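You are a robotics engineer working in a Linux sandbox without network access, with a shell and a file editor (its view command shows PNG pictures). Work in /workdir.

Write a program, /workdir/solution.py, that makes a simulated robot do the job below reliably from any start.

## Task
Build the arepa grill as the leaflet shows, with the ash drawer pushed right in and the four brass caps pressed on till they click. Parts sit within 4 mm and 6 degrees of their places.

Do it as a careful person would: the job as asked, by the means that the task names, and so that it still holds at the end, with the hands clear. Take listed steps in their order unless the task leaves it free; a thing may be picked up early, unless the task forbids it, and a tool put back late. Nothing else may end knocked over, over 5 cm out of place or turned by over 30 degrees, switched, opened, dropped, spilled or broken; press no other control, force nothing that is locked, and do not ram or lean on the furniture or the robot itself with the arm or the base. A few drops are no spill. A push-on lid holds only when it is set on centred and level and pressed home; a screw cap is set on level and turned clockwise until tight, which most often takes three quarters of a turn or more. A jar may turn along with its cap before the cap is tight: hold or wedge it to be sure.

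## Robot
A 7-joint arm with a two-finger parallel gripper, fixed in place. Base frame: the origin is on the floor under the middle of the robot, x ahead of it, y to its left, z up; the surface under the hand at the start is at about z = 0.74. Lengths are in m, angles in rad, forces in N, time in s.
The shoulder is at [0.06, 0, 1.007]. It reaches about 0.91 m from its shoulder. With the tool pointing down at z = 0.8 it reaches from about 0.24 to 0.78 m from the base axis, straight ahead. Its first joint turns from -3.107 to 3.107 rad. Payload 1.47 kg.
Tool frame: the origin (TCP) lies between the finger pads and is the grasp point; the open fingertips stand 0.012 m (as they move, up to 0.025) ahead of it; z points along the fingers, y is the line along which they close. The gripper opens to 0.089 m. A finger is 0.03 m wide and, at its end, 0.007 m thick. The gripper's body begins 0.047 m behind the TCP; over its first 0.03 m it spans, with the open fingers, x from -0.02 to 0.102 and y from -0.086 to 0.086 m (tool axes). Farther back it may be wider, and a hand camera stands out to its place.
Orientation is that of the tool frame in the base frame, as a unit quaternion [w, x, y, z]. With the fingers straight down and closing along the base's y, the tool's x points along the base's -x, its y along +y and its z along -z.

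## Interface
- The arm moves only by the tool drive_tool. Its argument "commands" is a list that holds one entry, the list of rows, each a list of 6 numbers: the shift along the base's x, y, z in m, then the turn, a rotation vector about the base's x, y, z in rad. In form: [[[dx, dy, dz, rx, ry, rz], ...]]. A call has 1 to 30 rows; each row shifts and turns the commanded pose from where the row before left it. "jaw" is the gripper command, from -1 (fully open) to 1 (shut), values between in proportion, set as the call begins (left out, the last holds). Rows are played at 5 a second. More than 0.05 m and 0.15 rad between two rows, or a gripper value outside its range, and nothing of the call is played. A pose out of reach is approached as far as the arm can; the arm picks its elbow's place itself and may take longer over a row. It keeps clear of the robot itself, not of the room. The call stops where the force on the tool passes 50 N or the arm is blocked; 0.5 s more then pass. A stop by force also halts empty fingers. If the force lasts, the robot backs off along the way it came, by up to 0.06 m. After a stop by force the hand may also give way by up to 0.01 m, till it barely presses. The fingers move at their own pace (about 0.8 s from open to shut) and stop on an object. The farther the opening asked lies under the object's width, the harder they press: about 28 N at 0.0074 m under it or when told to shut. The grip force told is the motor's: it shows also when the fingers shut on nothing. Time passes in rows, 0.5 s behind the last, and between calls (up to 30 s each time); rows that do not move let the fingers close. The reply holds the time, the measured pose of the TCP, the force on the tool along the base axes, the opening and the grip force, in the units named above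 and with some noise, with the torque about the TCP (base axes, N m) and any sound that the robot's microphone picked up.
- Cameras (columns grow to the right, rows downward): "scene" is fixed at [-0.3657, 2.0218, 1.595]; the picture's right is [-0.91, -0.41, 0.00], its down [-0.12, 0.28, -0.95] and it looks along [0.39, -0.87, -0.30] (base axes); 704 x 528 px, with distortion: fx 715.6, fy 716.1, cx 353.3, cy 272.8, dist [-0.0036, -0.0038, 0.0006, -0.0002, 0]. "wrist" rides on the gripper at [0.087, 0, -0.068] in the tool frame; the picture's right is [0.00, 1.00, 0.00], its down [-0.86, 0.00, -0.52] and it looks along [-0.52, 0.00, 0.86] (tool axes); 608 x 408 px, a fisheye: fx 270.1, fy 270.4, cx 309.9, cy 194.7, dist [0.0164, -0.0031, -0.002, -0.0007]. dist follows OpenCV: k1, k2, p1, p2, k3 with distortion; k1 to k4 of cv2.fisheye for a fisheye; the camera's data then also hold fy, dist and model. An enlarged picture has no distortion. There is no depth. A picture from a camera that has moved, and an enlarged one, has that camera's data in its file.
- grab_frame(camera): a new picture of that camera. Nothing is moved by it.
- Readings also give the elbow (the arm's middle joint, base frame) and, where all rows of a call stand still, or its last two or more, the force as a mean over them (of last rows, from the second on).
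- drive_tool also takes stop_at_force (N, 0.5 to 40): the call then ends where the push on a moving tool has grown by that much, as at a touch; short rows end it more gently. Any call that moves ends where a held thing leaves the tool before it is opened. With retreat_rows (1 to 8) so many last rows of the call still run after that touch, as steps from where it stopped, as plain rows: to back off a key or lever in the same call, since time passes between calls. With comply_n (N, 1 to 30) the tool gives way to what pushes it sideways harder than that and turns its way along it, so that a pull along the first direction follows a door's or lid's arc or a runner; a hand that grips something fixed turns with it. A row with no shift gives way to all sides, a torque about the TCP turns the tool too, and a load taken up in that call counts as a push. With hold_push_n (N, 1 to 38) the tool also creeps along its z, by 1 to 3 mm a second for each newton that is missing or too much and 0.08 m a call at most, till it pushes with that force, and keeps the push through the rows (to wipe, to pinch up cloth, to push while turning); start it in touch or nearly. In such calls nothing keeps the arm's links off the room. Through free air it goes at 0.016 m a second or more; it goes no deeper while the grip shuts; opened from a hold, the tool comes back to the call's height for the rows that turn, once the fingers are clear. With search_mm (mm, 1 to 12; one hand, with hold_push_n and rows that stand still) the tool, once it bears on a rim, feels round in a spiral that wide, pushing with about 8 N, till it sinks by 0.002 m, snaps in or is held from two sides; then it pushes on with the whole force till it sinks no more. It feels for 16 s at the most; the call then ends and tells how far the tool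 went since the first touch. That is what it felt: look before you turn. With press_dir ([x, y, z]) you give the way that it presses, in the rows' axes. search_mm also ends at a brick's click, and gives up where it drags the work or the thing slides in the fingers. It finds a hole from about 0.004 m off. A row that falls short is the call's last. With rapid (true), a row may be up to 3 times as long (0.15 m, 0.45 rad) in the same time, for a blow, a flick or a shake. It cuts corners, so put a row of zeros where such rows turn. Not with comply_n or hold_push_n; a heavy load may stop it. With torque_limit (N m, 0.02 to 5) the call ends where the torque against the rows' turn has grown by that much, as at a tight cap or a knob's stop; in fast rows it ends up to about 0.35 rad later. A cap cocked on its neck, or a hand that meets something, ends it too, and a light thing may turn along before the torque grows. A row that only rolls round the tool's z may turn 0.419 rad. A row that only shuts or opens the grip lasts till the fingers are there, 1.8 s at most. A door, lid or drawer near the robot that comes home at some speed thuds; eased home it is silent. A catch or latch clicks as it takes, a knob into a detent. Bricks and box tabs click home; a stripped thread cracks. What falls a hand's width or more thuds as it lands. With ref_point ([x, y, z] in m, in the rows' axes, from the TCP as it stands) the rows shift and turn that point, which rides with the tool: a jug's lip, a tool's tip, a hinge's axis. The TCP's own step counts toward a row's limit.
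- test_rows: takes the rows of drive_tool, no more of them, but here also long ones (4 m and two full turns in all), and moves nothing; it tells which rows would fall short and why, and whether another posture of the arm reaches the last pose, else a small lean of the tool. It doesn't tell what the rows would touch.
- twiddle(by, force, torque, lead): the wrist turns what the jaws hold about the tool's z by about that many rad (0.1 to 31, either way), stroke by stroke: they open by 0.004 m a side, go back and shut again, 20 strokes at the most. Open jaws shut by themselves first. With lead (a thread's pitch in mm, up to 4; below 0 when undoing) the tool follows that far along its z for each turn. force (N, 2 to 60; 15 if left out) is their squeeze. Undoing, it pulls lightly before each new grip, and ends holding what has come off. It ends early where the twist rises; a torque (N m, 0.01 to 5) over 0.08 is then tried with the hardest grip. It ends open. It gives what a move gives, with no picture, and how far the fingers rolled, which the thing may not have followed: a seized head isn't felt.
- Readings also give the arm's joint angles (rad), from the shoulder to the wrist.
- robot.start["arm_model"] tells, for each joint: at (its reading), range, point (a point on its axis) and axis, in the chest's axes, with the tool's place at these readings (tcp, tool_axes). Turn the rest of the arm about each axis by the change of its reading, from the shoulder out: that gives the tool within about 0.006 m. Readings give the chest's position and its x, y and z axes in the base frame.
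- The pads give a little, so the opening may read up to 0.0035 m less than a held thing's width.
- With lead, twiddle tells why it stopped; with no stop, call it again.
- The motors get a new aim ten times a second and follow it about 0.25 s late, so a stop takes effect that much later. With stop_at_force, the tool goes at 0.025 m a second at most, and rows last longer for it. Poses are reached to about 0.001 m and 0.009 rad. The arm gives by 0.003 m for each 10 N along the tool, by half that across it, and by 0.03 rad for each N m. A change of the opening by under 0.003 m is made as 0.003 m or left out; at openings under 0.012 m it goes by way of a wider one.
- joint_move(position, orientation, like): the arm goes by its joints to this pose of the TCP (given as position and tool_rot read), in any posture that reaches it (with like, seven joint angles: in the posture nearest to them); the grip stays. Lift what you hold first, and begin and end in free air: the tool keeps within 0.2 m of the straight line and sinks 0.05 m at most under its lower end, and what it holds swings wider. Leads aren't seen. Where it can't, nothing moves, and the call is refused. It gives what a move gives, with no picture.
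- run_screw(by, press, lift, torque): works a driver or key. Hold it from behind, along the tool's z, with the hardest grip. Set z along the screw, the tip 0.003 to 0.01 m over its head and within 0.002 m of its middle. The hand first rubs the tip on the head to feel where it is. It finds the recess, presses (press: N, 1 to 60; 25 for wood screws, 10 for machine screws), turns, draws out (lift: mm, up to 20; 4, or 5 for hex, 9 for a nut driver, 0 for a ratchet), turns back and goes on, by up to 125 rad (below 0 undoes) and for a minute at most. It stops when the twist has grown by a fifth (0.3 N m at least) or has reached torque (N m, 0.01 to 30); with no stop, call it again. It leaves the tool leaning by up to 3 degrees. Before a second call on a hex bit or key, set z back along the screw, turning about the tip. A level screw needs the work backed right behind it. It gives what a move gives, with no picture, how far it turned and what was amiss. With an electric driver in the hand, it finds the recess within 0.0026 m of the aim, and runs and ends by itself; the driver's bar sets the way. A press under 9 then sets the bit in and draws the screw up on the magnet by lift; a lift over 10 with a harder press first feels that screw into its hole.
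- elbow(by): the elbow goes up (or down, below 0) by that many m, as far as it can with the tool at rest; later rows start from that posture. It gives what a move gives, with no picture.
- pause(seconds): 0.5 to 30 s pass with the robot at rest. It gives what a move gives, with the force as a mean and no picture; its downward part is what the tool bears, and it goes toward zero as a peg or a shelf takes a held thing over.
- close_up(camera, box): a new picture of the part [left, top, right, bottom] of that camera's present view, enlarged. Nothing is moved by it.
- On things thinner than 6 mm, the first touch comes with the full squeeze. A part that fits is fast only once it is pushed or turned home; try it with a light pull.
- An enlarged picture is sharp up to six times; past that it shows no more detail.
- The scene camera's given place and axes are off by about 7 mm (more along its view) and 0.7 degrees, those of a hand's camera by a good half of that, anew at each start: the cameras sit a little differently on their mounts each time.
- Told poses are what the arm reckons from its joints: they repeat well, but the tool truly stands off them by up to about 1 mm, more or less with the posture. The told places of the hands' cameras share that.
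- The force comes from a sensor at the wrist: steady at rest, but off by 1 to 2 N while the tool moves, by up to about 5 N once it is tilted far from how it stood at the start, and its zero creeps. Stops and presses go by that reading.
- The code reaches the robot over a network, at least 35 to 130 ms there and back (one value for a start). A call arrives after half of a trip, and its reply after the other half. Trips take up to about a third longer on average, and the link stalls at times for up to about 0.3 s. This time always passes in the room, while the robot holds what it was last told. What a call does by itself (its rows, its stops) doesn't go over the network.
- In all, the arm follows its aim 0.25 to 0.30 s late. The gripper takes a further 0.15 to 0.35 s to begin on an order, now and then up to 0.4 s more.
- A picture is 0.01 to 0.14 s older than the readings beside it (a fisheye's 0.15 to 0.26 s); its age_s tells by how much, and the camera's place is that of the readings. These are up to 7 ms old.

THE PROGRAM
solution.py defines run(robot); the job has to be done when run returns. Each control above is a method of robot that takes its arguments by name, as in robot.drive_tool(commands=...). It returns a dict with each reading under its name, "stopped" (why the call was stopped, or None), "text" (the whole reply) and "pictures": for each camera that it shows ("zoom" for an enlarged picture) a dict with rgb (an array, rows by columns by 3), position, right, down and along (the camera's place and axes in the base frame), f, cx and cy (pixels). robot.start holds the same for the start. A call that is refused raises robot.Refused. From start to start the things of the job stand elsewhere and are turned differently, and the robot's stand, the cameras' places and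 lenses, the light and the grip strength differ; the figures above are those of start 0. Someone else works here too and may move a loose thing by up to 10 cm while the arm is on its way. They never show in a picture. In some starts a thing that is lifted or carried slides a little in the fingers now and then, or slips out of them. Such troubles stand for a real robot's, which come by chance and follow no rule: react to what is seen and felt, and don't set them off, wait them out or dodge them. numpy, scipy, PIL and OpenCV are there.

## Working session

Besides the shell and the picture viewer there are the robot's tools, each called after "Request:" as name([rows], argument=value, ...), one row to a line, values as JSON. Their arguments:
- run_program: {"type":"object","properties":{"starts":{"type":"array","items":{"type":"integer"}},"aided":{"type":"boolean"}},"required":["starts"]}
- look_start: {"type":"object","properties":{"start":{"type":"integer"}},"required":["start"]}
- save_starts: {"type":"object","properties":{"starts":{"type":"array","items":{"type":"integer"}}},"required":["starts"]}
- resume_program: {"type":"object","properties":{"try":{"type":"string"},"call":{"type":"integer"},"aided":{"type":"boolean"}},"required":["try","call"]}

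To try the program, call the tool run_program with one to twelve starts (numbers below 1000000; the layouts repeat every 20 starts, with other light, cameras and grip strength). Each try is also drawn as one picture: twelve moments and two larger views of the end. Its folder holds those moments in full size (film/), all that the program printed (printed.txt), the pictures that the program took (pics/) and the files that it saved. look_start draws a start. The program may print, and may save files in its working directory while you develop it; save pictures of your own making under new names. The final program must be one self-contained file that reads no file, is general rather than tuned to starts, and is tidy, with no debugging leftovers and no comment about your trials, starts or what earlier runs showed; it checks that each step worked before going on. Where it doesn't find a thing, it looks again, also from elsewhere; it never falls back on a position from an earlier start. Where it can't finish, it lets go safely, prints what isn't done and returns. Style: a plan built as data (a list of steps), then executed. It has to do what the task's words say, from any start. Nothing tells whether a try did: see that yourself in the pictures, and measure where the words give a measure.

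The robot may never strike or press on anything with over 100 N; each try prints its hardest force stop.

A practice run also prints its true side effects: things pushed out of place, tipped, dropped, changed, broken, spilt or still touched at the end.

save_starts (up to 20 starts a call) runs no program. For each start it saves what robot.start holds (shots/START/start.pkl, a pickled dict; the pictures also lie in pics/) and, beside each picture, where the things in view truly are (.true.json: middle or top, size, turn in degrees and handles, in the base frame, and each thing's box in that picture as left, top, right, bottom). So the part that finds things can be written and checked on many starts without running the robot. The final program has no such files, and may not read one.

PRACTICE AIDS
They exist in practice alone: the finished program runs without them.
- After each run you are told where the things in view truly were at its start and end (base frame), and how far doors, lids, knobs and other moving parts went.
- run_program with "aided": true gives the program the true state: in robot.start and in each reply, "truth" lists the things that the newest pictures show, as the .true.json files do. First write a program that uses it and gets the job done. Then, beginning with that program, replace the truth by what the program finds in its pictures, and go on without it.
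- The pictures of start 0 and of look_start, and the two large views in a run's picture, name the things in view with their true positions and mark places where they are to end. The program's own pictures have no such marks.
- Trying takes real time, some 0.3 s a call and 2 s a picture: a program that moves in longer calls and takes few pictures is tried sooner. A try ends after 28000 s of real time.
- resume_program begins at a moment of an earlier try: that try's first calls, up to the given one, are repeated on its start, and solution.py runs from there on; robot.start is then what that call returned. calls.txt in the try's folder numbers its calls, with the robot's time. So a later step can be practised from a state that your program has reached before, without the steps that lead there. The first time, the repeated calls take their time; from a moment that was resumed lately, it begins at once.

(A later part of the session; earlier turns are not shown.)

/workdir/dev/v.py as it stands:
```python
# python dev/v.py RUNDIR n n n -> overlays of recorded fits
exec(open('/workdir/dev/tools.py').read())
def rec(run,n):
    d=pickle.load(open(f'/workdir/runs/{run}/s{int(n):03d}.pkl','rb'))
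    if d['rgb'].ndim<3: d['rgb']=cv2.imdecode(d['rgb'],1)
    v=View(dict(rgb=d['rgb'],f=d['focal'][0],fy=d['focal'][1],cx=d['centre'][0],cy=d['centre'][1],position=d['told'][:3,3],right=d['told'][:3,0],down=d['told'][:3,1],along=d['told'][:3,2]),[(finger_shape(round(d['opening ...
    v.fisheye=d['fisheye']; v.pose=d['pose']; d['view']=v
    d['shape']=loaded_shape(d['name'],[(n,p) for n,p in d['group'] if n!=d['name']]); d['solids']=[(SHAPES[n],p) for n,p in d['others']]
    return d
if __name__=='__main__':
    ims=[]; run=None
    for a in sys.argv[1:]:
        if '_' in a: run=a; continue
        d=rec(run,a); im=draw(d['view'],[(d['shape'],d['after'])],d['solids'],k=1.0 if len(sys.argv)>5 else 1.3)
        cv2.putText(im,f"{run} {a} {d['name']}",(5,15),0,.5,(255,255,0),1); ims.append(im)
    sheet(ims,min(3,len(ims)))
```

```bash
cd /workdir && cat src/10_geom.py src/20_models.py
```

```text
"""Builds the arepa grill.

The hand camera surveys the bench, and solid models of the kit's parts are fitted to the edges in
its pictures. The steps of the leaflet are listed in PLAN; each is carried out, checked by sight or
by feel, and tried again where the check fails. Poses are 4 x 4 matrices, lengths are in metres,
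except in the parts' models, which are written in millimetres.
"""
import itertools
from collections import Counter, namedtuple
from contextlib import suppress
from functools import lru_cache

import cv2
import numpy as np
from scipy import ndimage, optimize, sparse
from scipy.sparse import csgraph
from scipy.spatial import ConvexHull, cKDTree
from scipy.spatial.transform import Rotation

MM = 0.001
DEG = np.pi / 180


# ---------------------------------------------------------------------------------------- poses

def shift(x=0.0, y=0.0, z=0.0):
    pose = np.eye(4)
    pose[:3, 3] = x, y, z
    return pose


def turn(x=0.0, y=0.0, z=0.0):
    pose = np.eye(4)
    pose[:3, :3] = cv2.Rodrigues(np.array([x, y, z], float))[0]
    return pose


def twist(six):
    return shift(*six[:3]) @ turn(*six[3:6])


def flat(x, y, z, yaw):
    return shift(x, y, z) @ turn(z=yaw)


def inv(pose):
    return np.linalg.inv(pose)


def apply(pose, points):
    return np.asarray(points, float) @ pose[:3, :3].T + pose[:3, 3]


def wrap(angle, period=2 * np.pi):
    return (angle + period / 2) % period - period / 2


def yaw_of(pose):
    return np.arctan2(pose[1, 0], pose[0, 0])


def tilt_of(pose):
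    return np.arccos(np.clip(pose[2, 2], -1, 1))


def unit(vectors):
    return vectors / np.maximum(np.linalg.norm(vectors, axis=-1, keepdims=True), 1e-12)


def step_between(start, end):
    """The shift and the turn, along the base's axes, that lead from one pose to another."""
    spin = Rotation.from_matrix(end[:3, :3] @ start[:3, :3].T).as_rotvec()
    return np.r_[end[:3, 3] - start[:3, 3], spin]


def stepped(pose, step):
    moved = turn(*step[3:]) @ pose
    moved[:3, 3] = pose[:3, 3] + step[:3]
    return moved


def apart(one, other):
    """The distance and the angle between two poses."""
    step = step_between(one, other)
    return np.linalg.norm(step[:3]), np.linalg.norm(step[3:])


# --------------------------------------------------------------------------------------- solids

def box(x, y, z):
    """The corners of a box; each side is a (from, to) pair or a half width."""
    spans = [(-side, side) if np.isscalar(side) else side for side in (x, y, z)]
    return np.array(list(itertools.product(*spans)), float)


def lathe(*rings, sides=24):
    """The corners of a solid that is round about z; each ring is (radius, height)."""
    angles = np.arange(sides) * 2 * np.pi / sides
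    return np.array([(r * np.cos(a), r * np.sin(a), z) for r, z in rings for a in angles])


def mirrored(solids, axes):
    for axis in axes:
        solids = solids + [s * np.where(np.arange(3) == "xyz".index(axis), -1, 1) for s in solids]
    return solids


class Shape:
    """A union of convex solids, each given by its corners in millimetres. The edges of the fillers are
    too regular or too shiny to go by in a picture; they only hide what lies behind them."""

    def __init__(self, solids, fillers=()):
        self.solids, self.traced = [solid * MM for solid in (*solids, *fillers)], len(solids)
        self.corners = np.vstack(self.solids)
        planes, edges, sides, creases, plain, self.first_plane = [], [], [], [], [], []
        first_corner = 0
        for number, solid in enumerate(self.solids):
            hull = ConvexHull(solid)
            same = np.abs(hull.equations[:, None] - hull.equations[None]).max(axis=2) < 1e-6
            kept, face = np.unique(same.argmax(axis=1), return_inverse=True)
            for i, k in itertools.product(range(len(face)), range(3)):
                j = hull.neighbors[i, k]
                if i < j and face[i] != face[j]:
                    edges.append(first_corner + np.delete(hull.simplices[i], k))
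                    sides.append((len(planes) + face[i], len(planes) + face[j]))
                    creases.append(hull.equations[i, :3] @ hull.equations[j, :3] < 0.9)
                    plain.append(number < self.traced)
            self.first_plane.append(len(planes))
            planes.extend(hull.equations[kept])
            first_corner += len(solid)
        self.planes, self.edges, self.sides, self.creases, self.plain = map(np.array, (planes, edges, sides, creases, plain))
        self.middle = (self.corners.min(axis=0) + self.corners.max(axis=0)) / 2
        self.radius = np.linalg.norm(self.corners - self.middle, axis=1).max()

    def beside(self, points, margin):
        """Which points lie within a margin of the shape's bounding box."""
        return (np.abs(points - self.middle) < np.ptp(self.corners, axis=0) / 2 + margin).all(axis=1)

    def distance(self, points):
        """About how far each point lies outside the shape; below zero inside it."""
        heights = points @ self.planes[:, :3].T + self.planes[:, 3]
        return np.maximum.reduceat(heights, self.first_plane, axis=1).min(axis=1)

    @lru_cache(maxsize=64)
    def skin(self, spacing):
        """Points spread over the shape's surface."""
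        points = []
        for solid in self.solids:
            for a, b, c in solid[ConvexHull(solid).simplices]:
                n = int(max(np.linalg.norm([b - a, c - b, a - c], axis=1)) / spacing) + 1
                points += [(i * a + j * b + (n - i - j) * c) / n for i in range(n + 1) for j in range(n + 1 - i)]
        points = np.array(points)
        return points[np.unique(np.floor(points / spacing), axis=0, return_index=True)[1]]

    def cast(self, eye, rays):
        """How far each unit ray from the eye runs to the shape, and the normal that it meets."""
        depth, normal = np.full(len(rays), np.inf), np.zeros((len(rays), 3))
        near = np.flatnonzero(np.linalg.norm(np.cross(rays, self.middle - eye), axis=1) < self.radius)
        if len(near):
            slope = rays[near] @ self.planes[:, :3].T
            slope[np.abs(slope) < 1e-12] = 1e-12
            run = -(self.planes[:, :3] @ eye + self.planes[:, 3]) / slope
            inward = np.where(slope < 0, run, -np.inf)
            enter = np.maximum.reduceat(inward, self.first_plane, axis=1)
            leave = np.minimum.reduceat(np.where(slope > 0, run, np.inf), self.first_plane, axis=1)
            depth[near] = np.where((enter < leave) & (enter > 0), enter, np.inf).min(axis=1)
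            normal[near] = self.planes[(inward == depth[near, None]).argmax(axis=1), :3]
        return depth, normal

    def edge_samples(self, eye, spacing, fillers):
        """Places along the outlines and creases that face the eye: edge numbers and fractions."""
        facing = (self.planes[:, :3] @ eye + self.planes[:, 3] > 0)[self.sides]
        chosen = np.flatnonzero(((facing[:, 0] != facing[:, 1]) | (facing.all(axis=1) & self.creases)) & (self.plain | fillers))
        ends = self.corners[self.edges[chosen]]
        counts = np.round(np.linalg.norm(ends[:, 1] - ends[:, 0], axis=1) / spacing + 0.25).astype(int)
        fractions = [(np.arange(n) + 0.5) / max(n, 1) for n in counts]
        return np.repeat(chosen, counts), np.concatenate(fractions)

# ------------------------------------------------------------------- the kit, in millimetres

SOCKET_X, SOCKET_Y, SOCKET_TOP, PLATE_TOP, STOP_Y, RAIL_X = 105, 70, 34, 12, 65.5, 79.4
TENON, POST_TOP, PEG_TOP = 20, 115, 123
PANEL_TOP, NOTCH_FLOOR, LEDGE_TOP = 94, 84, 32
NOTCHES, CRADLES = [30 * k - 75 for k in range(6)], [28 * k - 70 for k in range(6)]
KNOB_Y, DRAWER_FRONT, DRAWER_BACK, DRAWER_RIM = -68, -45, 79, 16.9
CAP_TOP = 18
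RACK_SOCKETS, POST_ROW, RACK_SLOTS = -124, (-81, -27, 27, 81), (-27.5, 26, 79.5, 129.5)


def base_solids():
    wall = np.vstack([box(11, (7, 11), (PLATE_TOP, 32.5)), box(11, (8.4, 11), (32.5, SOCKET_TOP))])
    socket = [apply(flat(SOCKET_X, SOCKET_Y, 0, k * 90 * DEG), wall) for k in range(4)]
    rail = np.vstack([box((RAIL_X - 3.6, RAIL_X + 3.6), (-70, 62), (PLATE_TOP, 20)), box((82, 83), (-87, -70), (PLATE_TOP, 20))])
    stop = box(60, (STOP_Y - 2.5, STOP_Y + 2.5), (PLATE_TOP, 22))
    return [box(124.8, 89.7, (8, PLATE_TOP)), stop, *mirrored([rail], "x"), *mirrored(socket, "xy")]


def post_solids():
    rib = np.vstack([box((2, 11), (2, 11), (TENON, 110)), box((4.2, 11), (4.2, 11), (110, POST_TOP))])
    peg = lathe((4, POST_TOP), (4, PEG_TOP - 1), (3, PEG_TOP), sides=16)
    return [*mirrored([rib], "xy"), box(4, 4, (TENON, POST_TOP)), box(6.7, 6.7, (0, TENON)), peg]


def sheet_solid(half_length, top):
    return np.vstack([box(half_length - 3, 1.5, (0, 3)), box(half_length, 1.5, (3, top))])


def side_solids():
    feet = np.r_[-99.5, np.add.outer(NOTCHES, [-5.5, 5.5]).ravel(), 99.5].reshape(-1, 2)
    tops = np.r_[-99.5, np.add.outer(NOTCHES, [-7.2, 7.2]).ravel(), 99.5].reshape(-1, 2)
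    teeth = [np.vstack([box(tuple(foot), 1.5, (NOTCH_FLOOR, 91.5)), box(tuple(top), 1.5, (91.5, PANEL_TOP))])
             for foot, top in zip(feet, tops)]
    return [sheet_solid(99.5, NOTCH_FLOOR), *teeth]


def drawer_solids():
    length, wall = (DRAWER_FRONT, DRAWER_BACK), (3, DRAWER_RIM)
    walls = [box(74.8, (DRAWER_FRONT + 0.2, DRAWER_FRONT + 2.8), wall), box(74.8, (DRAWER_BACK - 2.8, DRAWER_BACK - 0.2), wall),
             *mirrored([box((72.2, 74.8), (DRAWER_FRONT + 0.2, DRAWER_BACK - 0.2), wall)], "x")]
    knob = np.vstack([box(15 - x, 11 - y, 8.7 - z) for x, y, z in ((0, 3, 3), (3, 0, 3), (3, 3, 0), (1.2, 1.2, 1.2))])
    return [*walls, box(75, length, (0, 3)), knob + (0, KNOB_Y, 10.3), box(4, (-58, DRAWER_FRONT), (7, 13))]


def grate_solids():
    frame = [*mirrored([box((99, 101.8), 56, (0, 20.5))], "x"), *mirrored([box(101.8, (53, 56), (0, 20.5))], "y")]
    return [*frame, box(5.8, 53, (37.5, 43)), *mirrored([box(5.8, (50, 53), (0, 40))], "y")]


def bar_solids():
    rod = lathe((4.2, -79.9), (5.03, -79.1), (5.03, 79.1), (4.2, 79.9))
    collar = lathe((5, 73.3), (7.5, 75.4), (7.5, 77.2), sides=16)
    return [solid[:, [0, 2, 1]] for solid in (rod, *mirrored([collar], "z"))]


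def holder_solids():
    spans = np.r_[-84, np.add.outer(CRADLES, [-5.8, 5.8]).ravel(), 84].reshape(-1, 2)
    return [box(87.5, 67.5, (0, 10)), *mirrored([box(tuple(span), (39.8, 49.6), (10, 26)) for span in spans], "y")]


def rack_fittings():
    sockets = [apply(flat(RACK_SOCKETS, y, 0, k * 90 * DEG), box(14, (8.3, 14), (10, 32.5))) for y in POST_ROW for k in range(4)]
    slots = [block + (x, 5.5, 0) for x, middle in zip(RACK_SLOTS, (45.5, 45.5, 70.5, 70.5))
             for block in mirrored([box((2, 8.5), (middle - 11, middle + 11), (10, 27))], "xy")]
    return sockets + slots


def cap_solids():
    dome = [(19.33 * np.sin(a), 19.33 * np.cos(a) - 1.33) for a in np.linspace(46.4, 6, 4) * DEG]
    return [lathe((14, 0), *dome, sides=20), lathe((4.2, -0.1), (4.2, 1), sides=8)]


SHAPES = {
    "base": Shape(base_solids()),
    "post": Shape(post_solids()),
    "side panel": Shape(side_solids()),
    "end panel": Shape([sheet_solid(64.5, PANEL_TOP), box(40, 9.3, (LEDGE_TOP - 3, LEDGE_TOP))]),
    "drawer": Shape(drawer_solids()),
    "grate": Shape(grate_solids(), [box((14 * k - 3.1, 14 * k + 3.1), 56, (0, 2.5)) for k in range(-6, 7)]),
    "bar": Shape(bar_solids()),
    "cap": Shape(cap_solids()),
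    "rack": Shape([box(154, 115, (0, 10))], rack_fittings()),
    "holder": Shape(holder_solids()),
}


PANELS = ("side panel", "end panel")


def part_pose(x, y, z, yaw=0):
    return flat(x * MM, y * MM, z * MM, yaw * DEG)


# Where the parts stand in the rack and lie in the bar holder when the kit is unpacked.
PACKED = {
    "rack": [*(("post", part_pose(RACK_SOCKETS, y, 12)) for y in POST_ROW),
             *((name, part_pose(x, 6, 10, 90)) for name, x in zip(["end panel"] * 2 + ["side panel"] * 2, RACK_SLOTS))],
    "holder": [("bar", part_pose(x, 0, 25)) for x in CRADLES],
}

# The turns, in degrees, after which a thing has about the same outline.
LOOKALIKES = {"base": [0, 180], "rack": [0, 180], "holder": [0, 90]}

FINGER_REACH = ([0, 8, 31, 45, 67, 89], [24.5, 25, 25, 23.5, 19.5, 12])


def fingertip(opening):
    """How far the fingertips stand ahead of the TCP."""
    return np.interp(opening / MM, *FINGER_REACH) * MM


@lru_cache(maxsize=None)
def finger_shape(opening):
    """The fingers and the front of the gripper's body, in the tool's axes."""
    inner, tip = opening / MM / 2 - 0.3, fingertip(opening) / MM + 0.5
    pad = box(15.5, (inner, inner + 7.6), (tip - 42, tip))
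    back = box(9.5, (inner + 6, inner + 14), (tip - 50, tip - 13))
    links = np.vstack([box(16, (inner + 4, inner + 19), (tip - 54, tip - 42)), box(17, (10, 54 + 0.7 * inner), (-55, -44))])
    return Shape(mirrored([pad, back, links], "y") + [box(21, 55, (-77, -47))])


@lru_cache(maxsize=None)
def hand_points(opening):
    """Points on the surface of the hand, and how much room each one needs, in the tool's axes."""
    rear = Shape([np.vstack([box(21, 55, (-77, -47)), lathe((40, -135))]), lathe((46, -230), (40, -135)),
                  box((-58, -36), 17, (-122, -80)), box((72, 106), 15, (-94, -56))])
    points = np.vstack([finger_shape(opening).skin(4 * MM), rear.skin(8 * MM)])
    return points, np.interp(points[:, 2], [-45 * MM, -15 * MM], [5 * MM, 0])


def loaded_shape(name, load):
    """A thing's shape, with the (name, pose) parts that it carries."""
    solids, fillers = [], []
    for part, pose in [(name, np.eye(4)), *load]:
        traced = 0 if part == "bar" != name else SHAPES[part].traced
        placed = [apply(pose, solid) / MM for solid in SHAPES[part].solids]
        solids, fillers = solids + placed[:traced], fillers + placed[traced:]
    return Shape(solids, fillers)
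```

```bash
cd /workdir && sed -n 105,122p runs/024_start171/printed.txt | cut -c1-220; export OMP_NUM_THREADS=1; python dev/v.py 024_start171 63 64 65 66 67; ls runs/024_start171 | head -20
```

```text
  let go at [-0.4 -70.0 33.8] F[-0.9 0.2 -3.1] w2.8
  s62 c248 side panel sup 0.85/139 d[-0.8 -0.1 -0.1][-0.1 0.1 -0.1]
== end panel 1 of 2 c248 t467 cpu41 real682 rss297
  take end panel [531.3 315.3 750.0] cost 0.0 lean 0 w 3 stretch 0.497 roll -56
  s63 c250 end panel sup 0.84/203 d[0.1 1.6 0.1][1.6 -0.2 0.0]
  s64 c257 end panel (held) sup 0.55>0.55>0.59>0.48/88 d[-0.1 0.1 -0.0][-0.2 0.0 0.8]
  s65 c257 end panel (held) sup 0.57/86 d[0.0 0.1 -9.1][-0.1 0.1 0.8]
  s66 c257 end panel (held) sup 0.70/72 d[-0.2 0.1 2.3][-2.5 -0.1 0.6]
  s67 c257 base sup 0.77/585 d[-1.4 0.5 0.0][0.0 0.0 -0.4]
    c259 t491 at [540.8 119.5 978.4] F[-0.6 -0.7 -2.4] w3.2 touch  
end panel 1 of 2: the end panel did not go down
  square up c260
    c264 t502 at [389.7 -30.2 876.7] F[0.3 -0.2 -3.6] w3.2 touch  
    c266 SOUND ['heard: thud, thud']
    c266 t506 at [389.9 -30.4 827.3] F[0.1 -0.3 -0.5] w8.0 None {'heard': 'thud, thud'} 
    new keys {'heard': 'thud, thud'}
end panel 1 of 2: the end panel slipped out of the fingers
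  HUNT end panel c268 t508 from [390 -30 788]
calls.txt
fall0268.pkl
fall0341.pkl
fall0429.pkl
fall0503.pkl
film
film.png
pics
printed.txt
s001.pkl
s002.pkl
s003.pkl
s004.pkl
s005.pkl
s006.pkl
s007.pkl
s008.pkl
s009.pkl
s010.pkl
s011.pkl
```

View /workdir/pics/m.png

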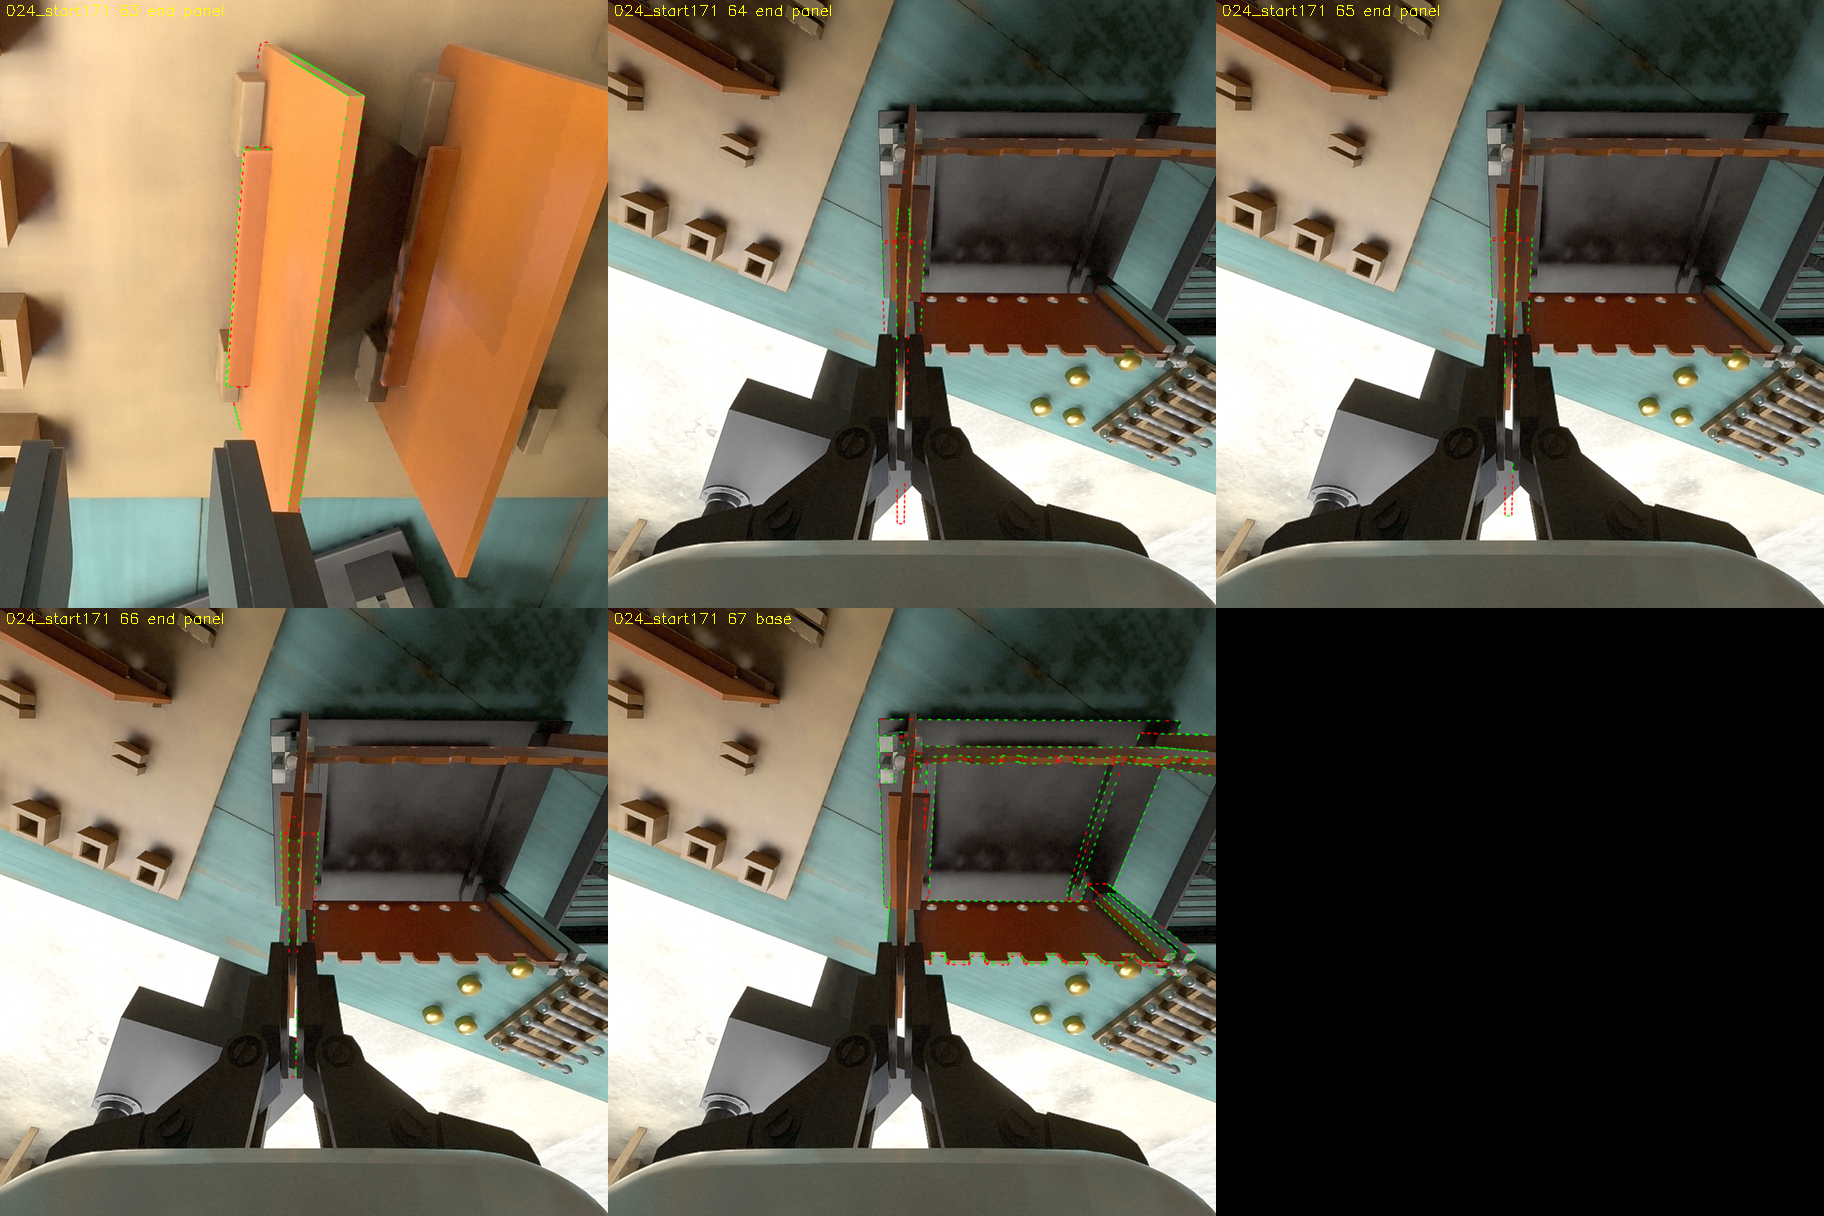

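```bash
cd /workdir && cat src/30_vision.py; cat dev/m4.py; sed -n 245,270p runs/024_start171/calls.txt | cut -c1-250
```

```text
# ------------------------------------------------------------------------------------- pictures

class View:
    """One picture, with its lens, its told place, and the (shape, pose) pairs of the hand in it."""

    def __init__(self, picture, hand_shapes, mount_error):
        self.rgb = np.asarray(picture["rgb"])
        self.focal = np.array([picture["f"], picture.get("fy", picture["f"])])
        self.centre = np.array([picture["cx"], picture["cy"]])
        self.fisheye = np.array(picture["dist"]) if picture.get("model") == "fisheye" else None
        self.told = shift(*picture["position"])
        axes = np.column_stack([picture["right"], picture["down"], picture["along"]])
        self.told[:3, :3] = Rotation.from_matrix(axes).as_matrix()
        self.pose = self.told @ mount_error
        self.hand = hand_shapes
        smooth = cv2.GaussianBlur(self.rgb.astype(np.float32), (0, 0), 0.7)
        self.slopes = [cv2.Sobel(smooth, -1, *order, scale=1 / 8) for order in ((1, 0), (0, 1))]

    def lens(self, points):
        """The pixels of points that are given in the camera's axes."""
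        if self.fisheye is None:
            return points[..., :2] / np.maximum(points[..., 2:], 1e-4) * self.focal + self.centre
        across = np.maximum(np.hypot(points[..., 0], points[..., 1]), 1e-12)
        angle = np.arctan2(across, points[..., 2])
        bent = angle * np.polyval(np.r_[self.fisheye[::-1], 1], np.minimum(angle, 1.4) ** 2)
        return points[..., :2] * (bent / across)[..., None] * self.focal + self.centre

    def project(self, points):
        return self.lens(apply(inv(self.pose), points))

    def shows(self, pixels, margin=4):
        size = np.array(self.rgb.shape[1::-1])
        inside = ((pixels > margin) & (pixels < size - 1 - margin)).all(axis=-1)
        if self.fisheye is not None:
            inside &= np.linalg.norm(pixels - self.centre, axis=-1) < 0.47 * size[0]
        return inside

    def first_hits(self, rays, things):
        """Depth and normal where rays from the camera meet the hand or the (shape, pose) things."""
        depth, normal = np.full(len(rays), np.inf), np.zeros((len(rays), 3))
        for shape, pose in [*things, *self.hand]:
            far, facing = shape.cast(apply(inv(pose), self.pose[:3, 3]), rays @ pose[:3, :3])
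            nearer = far < depth
            depth[nearer], normal[nearer] = far[nearer], facing[nearer] @ pose[:3, :3].T
        return depth, normal


def sample(image, pixels):
    """The image's values at an array of pixel places."""
    grid = pixels.reshape(len(pixels), -1, 2).astype(np.float32)
    values = cv2.remap(image, grid, None, cv2.INTER_LINEAR, borderMode=cv2.BORDER_REPLICATE)
    return values.reshape(pixels.shape[:-1] + image.shape[2:])


class Trace:
    """The edges of a posed shape that a view should show, and the picture's edges beside them."""

    PITCH = 9

    def __init__(self, view, shape, pose, others, fillers=False):
        self.view = view
        eye = view.pose[:3, 3]
        pixel = np.linalg.norm(apply(pose, shape.middle) - eye) / view.focal[0]
        edge, fraction = shape.edge_samples(apply(inv(pose), eye), self.PITCH * pixel, fillers)
        ends = shape.corners[shape.edges[edge]]
        along = unit(ends[:, 1] - ends[:, 0]) @ pose[:3, :3].T
        local = ends[:, 0] + (ends[:, 1] - ends[:, 0]) * fraction[:, None]
        points = apply(pose, local)
        pixels = view.project(points)
        aside = np.cross(along, unit(points - eye))
        kept = np.flatnonzero(view.shows(pixels) & (np.linalg.norm(aside, axis=1) > 0.25))
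        sight = points[kept] - eye
        distance = np.linalg.norm(sight, axis=1)
        (left, left_face), (right, right_face) = (
            view.first_hits(unit(sight + side * unit(aside[kept])), [(shape, pose), *others])
            for side in (-0.02 * MM, 0.02 * MM))
        unhidden = np.minimum(left, right) > distance - 0.5 * MM
        stands_out = np.maximum(left, right) > distance + 0.7 * MM
        kept = kept[unhidden & (stands_out | ((left_face * right_face).sum(axis=1) < 0.9))]
        self.edge, self.fraction = edge[kept], fraction[kept]
        self.local, self.along, self.pixels = local[kept], along[kept], pixels[kept]
        self.tangent = unit(view.project(points[kept] + 0.1 * MM * along[kept]) - self.pixels)
        self.normal = self.tangent[:, ::-1] * [1, -1]

    def offsets(self, camera_from_shape):
        """How far each sample moves across its edge, in pixels, with the shape posed otherwise."""
        return ((self.view.lens(apply(camera_from_shape, self.local)) - self.pixels) * self.normal).sum(axis=1)

    def scan(self, reach):
        """For each sample and each offset up to reach: how surely, and just where, an edge runs."""
        across = np.arange(-reach, reach + 1)
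        grid = (self.pixels[:, None, None] + across[:, None, None] * self.normal[:, None, None]
                + np.linspace(-4.5, 4.5, 7)[:, None] * self.tangent[:, None, None])
        slope_x, slope_y = (sample(slope, grid) for slope in self.view.slopes)
        cos, sin = self.normal.T.astype(np.float32)[:, :, None, None, None]
        power = ((cos * slope_x + sin * slope_y).mean(axis=2) ** 2).sum(axis=2)
        clutter = ((cos * slope_y - sin * slope_x) ** 2).mean(axis=2).sum(axis=2)
        clutter = ndimage.uniform_filter1d(clutter, 3, axis=1)
        size = np.sqrt(power)
        before, after = np.roll(size, 1, axis=1), np.roll(size, -1, axis=1)
        peak = (size > before) & (size >= after)
        peak[:, [0, -1]] = False
        sure = peak * power / (power + 2 * clutter + 0.3)
        sure *= size / (ndimage.maximum_filter1d(size, 7, axis=1) + 1e-6)
        place = across + peak * 0.5 * (after - before) / np.maximum(2 * size - before - after, 1e-6)
        return sure ** 2, place


# support: the share of a shape's edges that the pictures bear out.
Fit = namedtuple("Fit", "pose support samples")
SEEN, PLAINLY_SEEN = 0.45, 0.72


def best_apart(places, merit, gap, count, pool):
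    """The numbers of the best tries, without those whose place is within a gap of a better one's."""
    order = np.argsort(-merit)[:pool]
    places, left, chosen = places[order], np.ones(len(order), bool), []
    while left.any() and len(chosen) < count:
        chosen.append(left.argmax())
        left &= np.linalg.norm(places - places[chosen[-1]], axis=1) > gap
    return order[chosen]


def align(traces, placings, spread, search=True):
    """Finds the numbers that lay the traces on the pictures' edges.

    placings(numbers) gives each trace's shape in its camera's axes, and spread tells how far each
    number is expected to be off zero. Returns the numbers and, for each sample, how well an edge
    bears it out.
    """
    free = np.flatnonzero(spread)
    basis = np.diag(spread)[free]

    def offsets(scaled):
        return np.concatenate([t.offsets(p) for t, p in zip(traces, placings(scaled @ basis))])

    rates = np.column_stack([offsets(0.01 * row) / 0.01 for row in np.eye(len(free))])
    swing = np.percentile(np.linalg.norm(rates, axis=1), 90)
    reach = int(np.clip(2.2 * swing + 4, 6, 70)) if search else 5
    sure, place = (np.vstack(part) for part in zip(*(t.scan(reach) for t in traces)))
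    rows = np.arange(len(sure))
    best = np.zeros(len(free))
    if search:
        rng = np.random.default_rng(0)
        few = rows[::len(rows) // 500 + 1]
        seeds, width, in_pixels = best[None], 1.0, np.linalg.qr(rates, mode="r").T / np.sqrt(len(rates))
        while True:
            blur = max(1.0, width * swing / (9 if len(free) <= 3 else 5))
            bell = -np.arange(-3 * int(blur), 3 * int(blur) + 1) ** 2 / (2 * blur ** 2)
            field = np.exp(ndimage.grey_dilation(np.log(sure[few] + 1e-6), structure=bell[None]))
            field[:, [0, -1]] = 0
            tries = np.vstack([seeds, rng.choice(seeds, 2000) + width * rng.standard_normal((2000, len(free)))])
            columns = np.clip(np.rint(tries @ rates[few].T).astype(int) + reach, 0, 2 * reach)
            merit = field[np.arange(len(few)), columns].mean(axis=1) * np.exp(-0.01 * (tries ** 2).sum(axis=1))
            seeds = tries[best_apart(tries @ in_pixels, merit, blur, 20, 600)]
            if width * swing < 1.5:
                break
            width *= 0.45
        best = seeds[0]
    for blur in (1.5, 1.2, 1.0, 0.8, 0.7, 0.7):
        miss = place - offsets(best)[:, None]
        pull = sure * np.exp(-miss ** 2 / (2 * blur ** 2))
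        nearest = pull.argmax(axis=1)
        weight = pull[rows, nearest]
        stiffness = (rates.T * weight) @ rates + np.eye(len(free))
        best = best + np.linalg.solve(stiffness, rates.T @ (weight * miss[rows, nearest]) - best)
    borne = (sure * (np.abs(place - offsets(best)[:, None]) < 1.5)).max(axis=1)
    return best @ basis, np.minimum(borne / 0.4, 1)


def fit(shape, pose, views, spread, others=(), pivot=None, search=True):
    """Moves a shape, from the given pose, onto its edges in the views.

    spread gives the expected shifts and turns along the axes of pivot, a frame within the shape.
    """
    pivot = np.eye(4) if pivot is None else pivot
    borne = np.zeros(0)
    for scale in (1.0, 0.25, 0.0) if search else (0.0,):
        traces = [t for t in (Trace(view, shape, pose, others) for view in views) if len(t.local)]
        if sum(len(t.local) for t in traces) < 8:
            return Fit(pose, 0.0, 0)

        def moved(numbers):
            return pose @ pivot @ twist(numbers) @ inv(pivot)

        numbers, borne = align(traces, lambda n: [inv(t.view.pose) @ moved(n) for t in traces],
                               np.asarray(spread) * (scale or 0.25), search=scale > 0)
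        pose = moved(numbers)
    return Fit(pose, borne.mean(), len(borne))


def fit_mount(views, shape, pose):
    """How the camera truly sits on the hand, from views of one flat-lying thing from several sides.

    Returns the mount's error, the thing's pose, and how well the poorest view bears them out.
    """
    spread = np.r_[4 * MM, 4 * MM, 5 * MM, np.full(3, 0.4 * DEG), 8 * MM, 8 * MM, 1.5 * DEG]
    loose = np.r_[12 * MM, 12 * MM, 5 * MM, 0.4 * DEG, 0.4 * DEG, 2 * DEG]
    marks = [view.project(apply(fit(shape, pose, [view], loose).pose, shape.corners)) for view in views]
    error = np.eye(4)

    def corrected(numbers):
        return error @ twist(numbers), pose @ flat(*numbers[6:8], 0, numbers[8])

    def placings(numbers):
        mount, place = corrected(numbers)
        return [inv(view.told @ mount) @ place for view in views]

    def misses(scaled):
        pixels = [view.lens(apply(placing, shape.corners)) for view, placing in zip(views, placings(scaled * spread))]
        return np.r_[0.3 * scaled, np.ravel(pixels) - np.ravel(marks)]

    error, pose = corrected(optimize.least_squares(misses, np.zeros(9), loss="soft_l1").x * spread)
    for _ in range(2):
        for view in views:
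            view.pose = view.told @ error
        traces = [Trace(view, shape, pose, ()) for view in views]
        numbers, borne = align(traces, placings, 0.2 * spread)
        error, pose = corrected(numbers)
    shares = np.split(borne, np.cumsum([len(trace.local) for trace in traces])[:-1])
    return error, pose, min(share.mean() for share in shares)
exec(open('/workdir/dev/fl.py').read())
import re,types
from multiprocessing import Pool
def one(a):
    run,s,err=a; d=pickle.load(open(f'/workdir/runs/{run}/s{s:03d}.pkl','rb')); v=dview(d)
    b=Builder.__new__(Builder); b.arm=Thing('cap',d['tool']); b.scene=Scene(.74); p=b.part=Thing(d['name'],d['before'],b.arm); b.scene.things=[Thing(n,P) for n,P in d['others']]+[p]
    true=apply(d['after'],p.shape.middle)-err*1e-3
    try: b.check_hold(v)
    except Trouble: return run,s,d['name'],err,None
    return run,s,d['name'],err,(p.middle()-true)*1e3
J=[]
for f in sorted(glob.glob('/workdir/runs/02[03]*/printed.txt')):
    for l in open(f):
        m=re.search(r's(\d+) c\d+ (post|.* panel) \(held\) sup ([\d.]+).* vs truth \[(.*?)\].*tilt (\d+) slid',l)
        if m and float(m[3])<.72 and int(m[5])<5: J.append((f[14:-12],int(m[1]),np.array(m[4].split(),float)))
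if __name__=='__main__':
    with Pool(2) as P:
        for run,s,n,e,e2 in P.imap(one,J):
            if e2 is None or np.abs(e).max()>4 or np.abs(e2).max()>4: print(run,s,n,e.round(),'->',e2 if e2 is None else e2.round())
    print(len(J))
245 463.2 s drive_tool
246 465.1 s drive_tool
247 466.7 s drive_tool
248 466.8 s close_up
249 473.3 s drive_tool
250 473.4 s close_up
251 475.0 s drive_tool
252 476.2 s drive_tool
253 479.1 s drive_tool
254 480.5 s drive_tool
255 482.3 s drive_tool
256 486.7 s drive_tool
257 486.8 s close_up
258 488.4 s drive_tool
259 490.7 s drive_tool
260 492.2 s drive_tool
261 493.9 s drive_tool
262 498.1 s drive_tool
263 500.4 s drive_tool
264 501.8 s drive_tool
265 503.1 s drive_tool
266 505.9 s drive_tool
267 507.1 s drive_tool
268 508.4 s drive_tool
269 510.4 s drive_tool
270 516.5 s drive_tool
```

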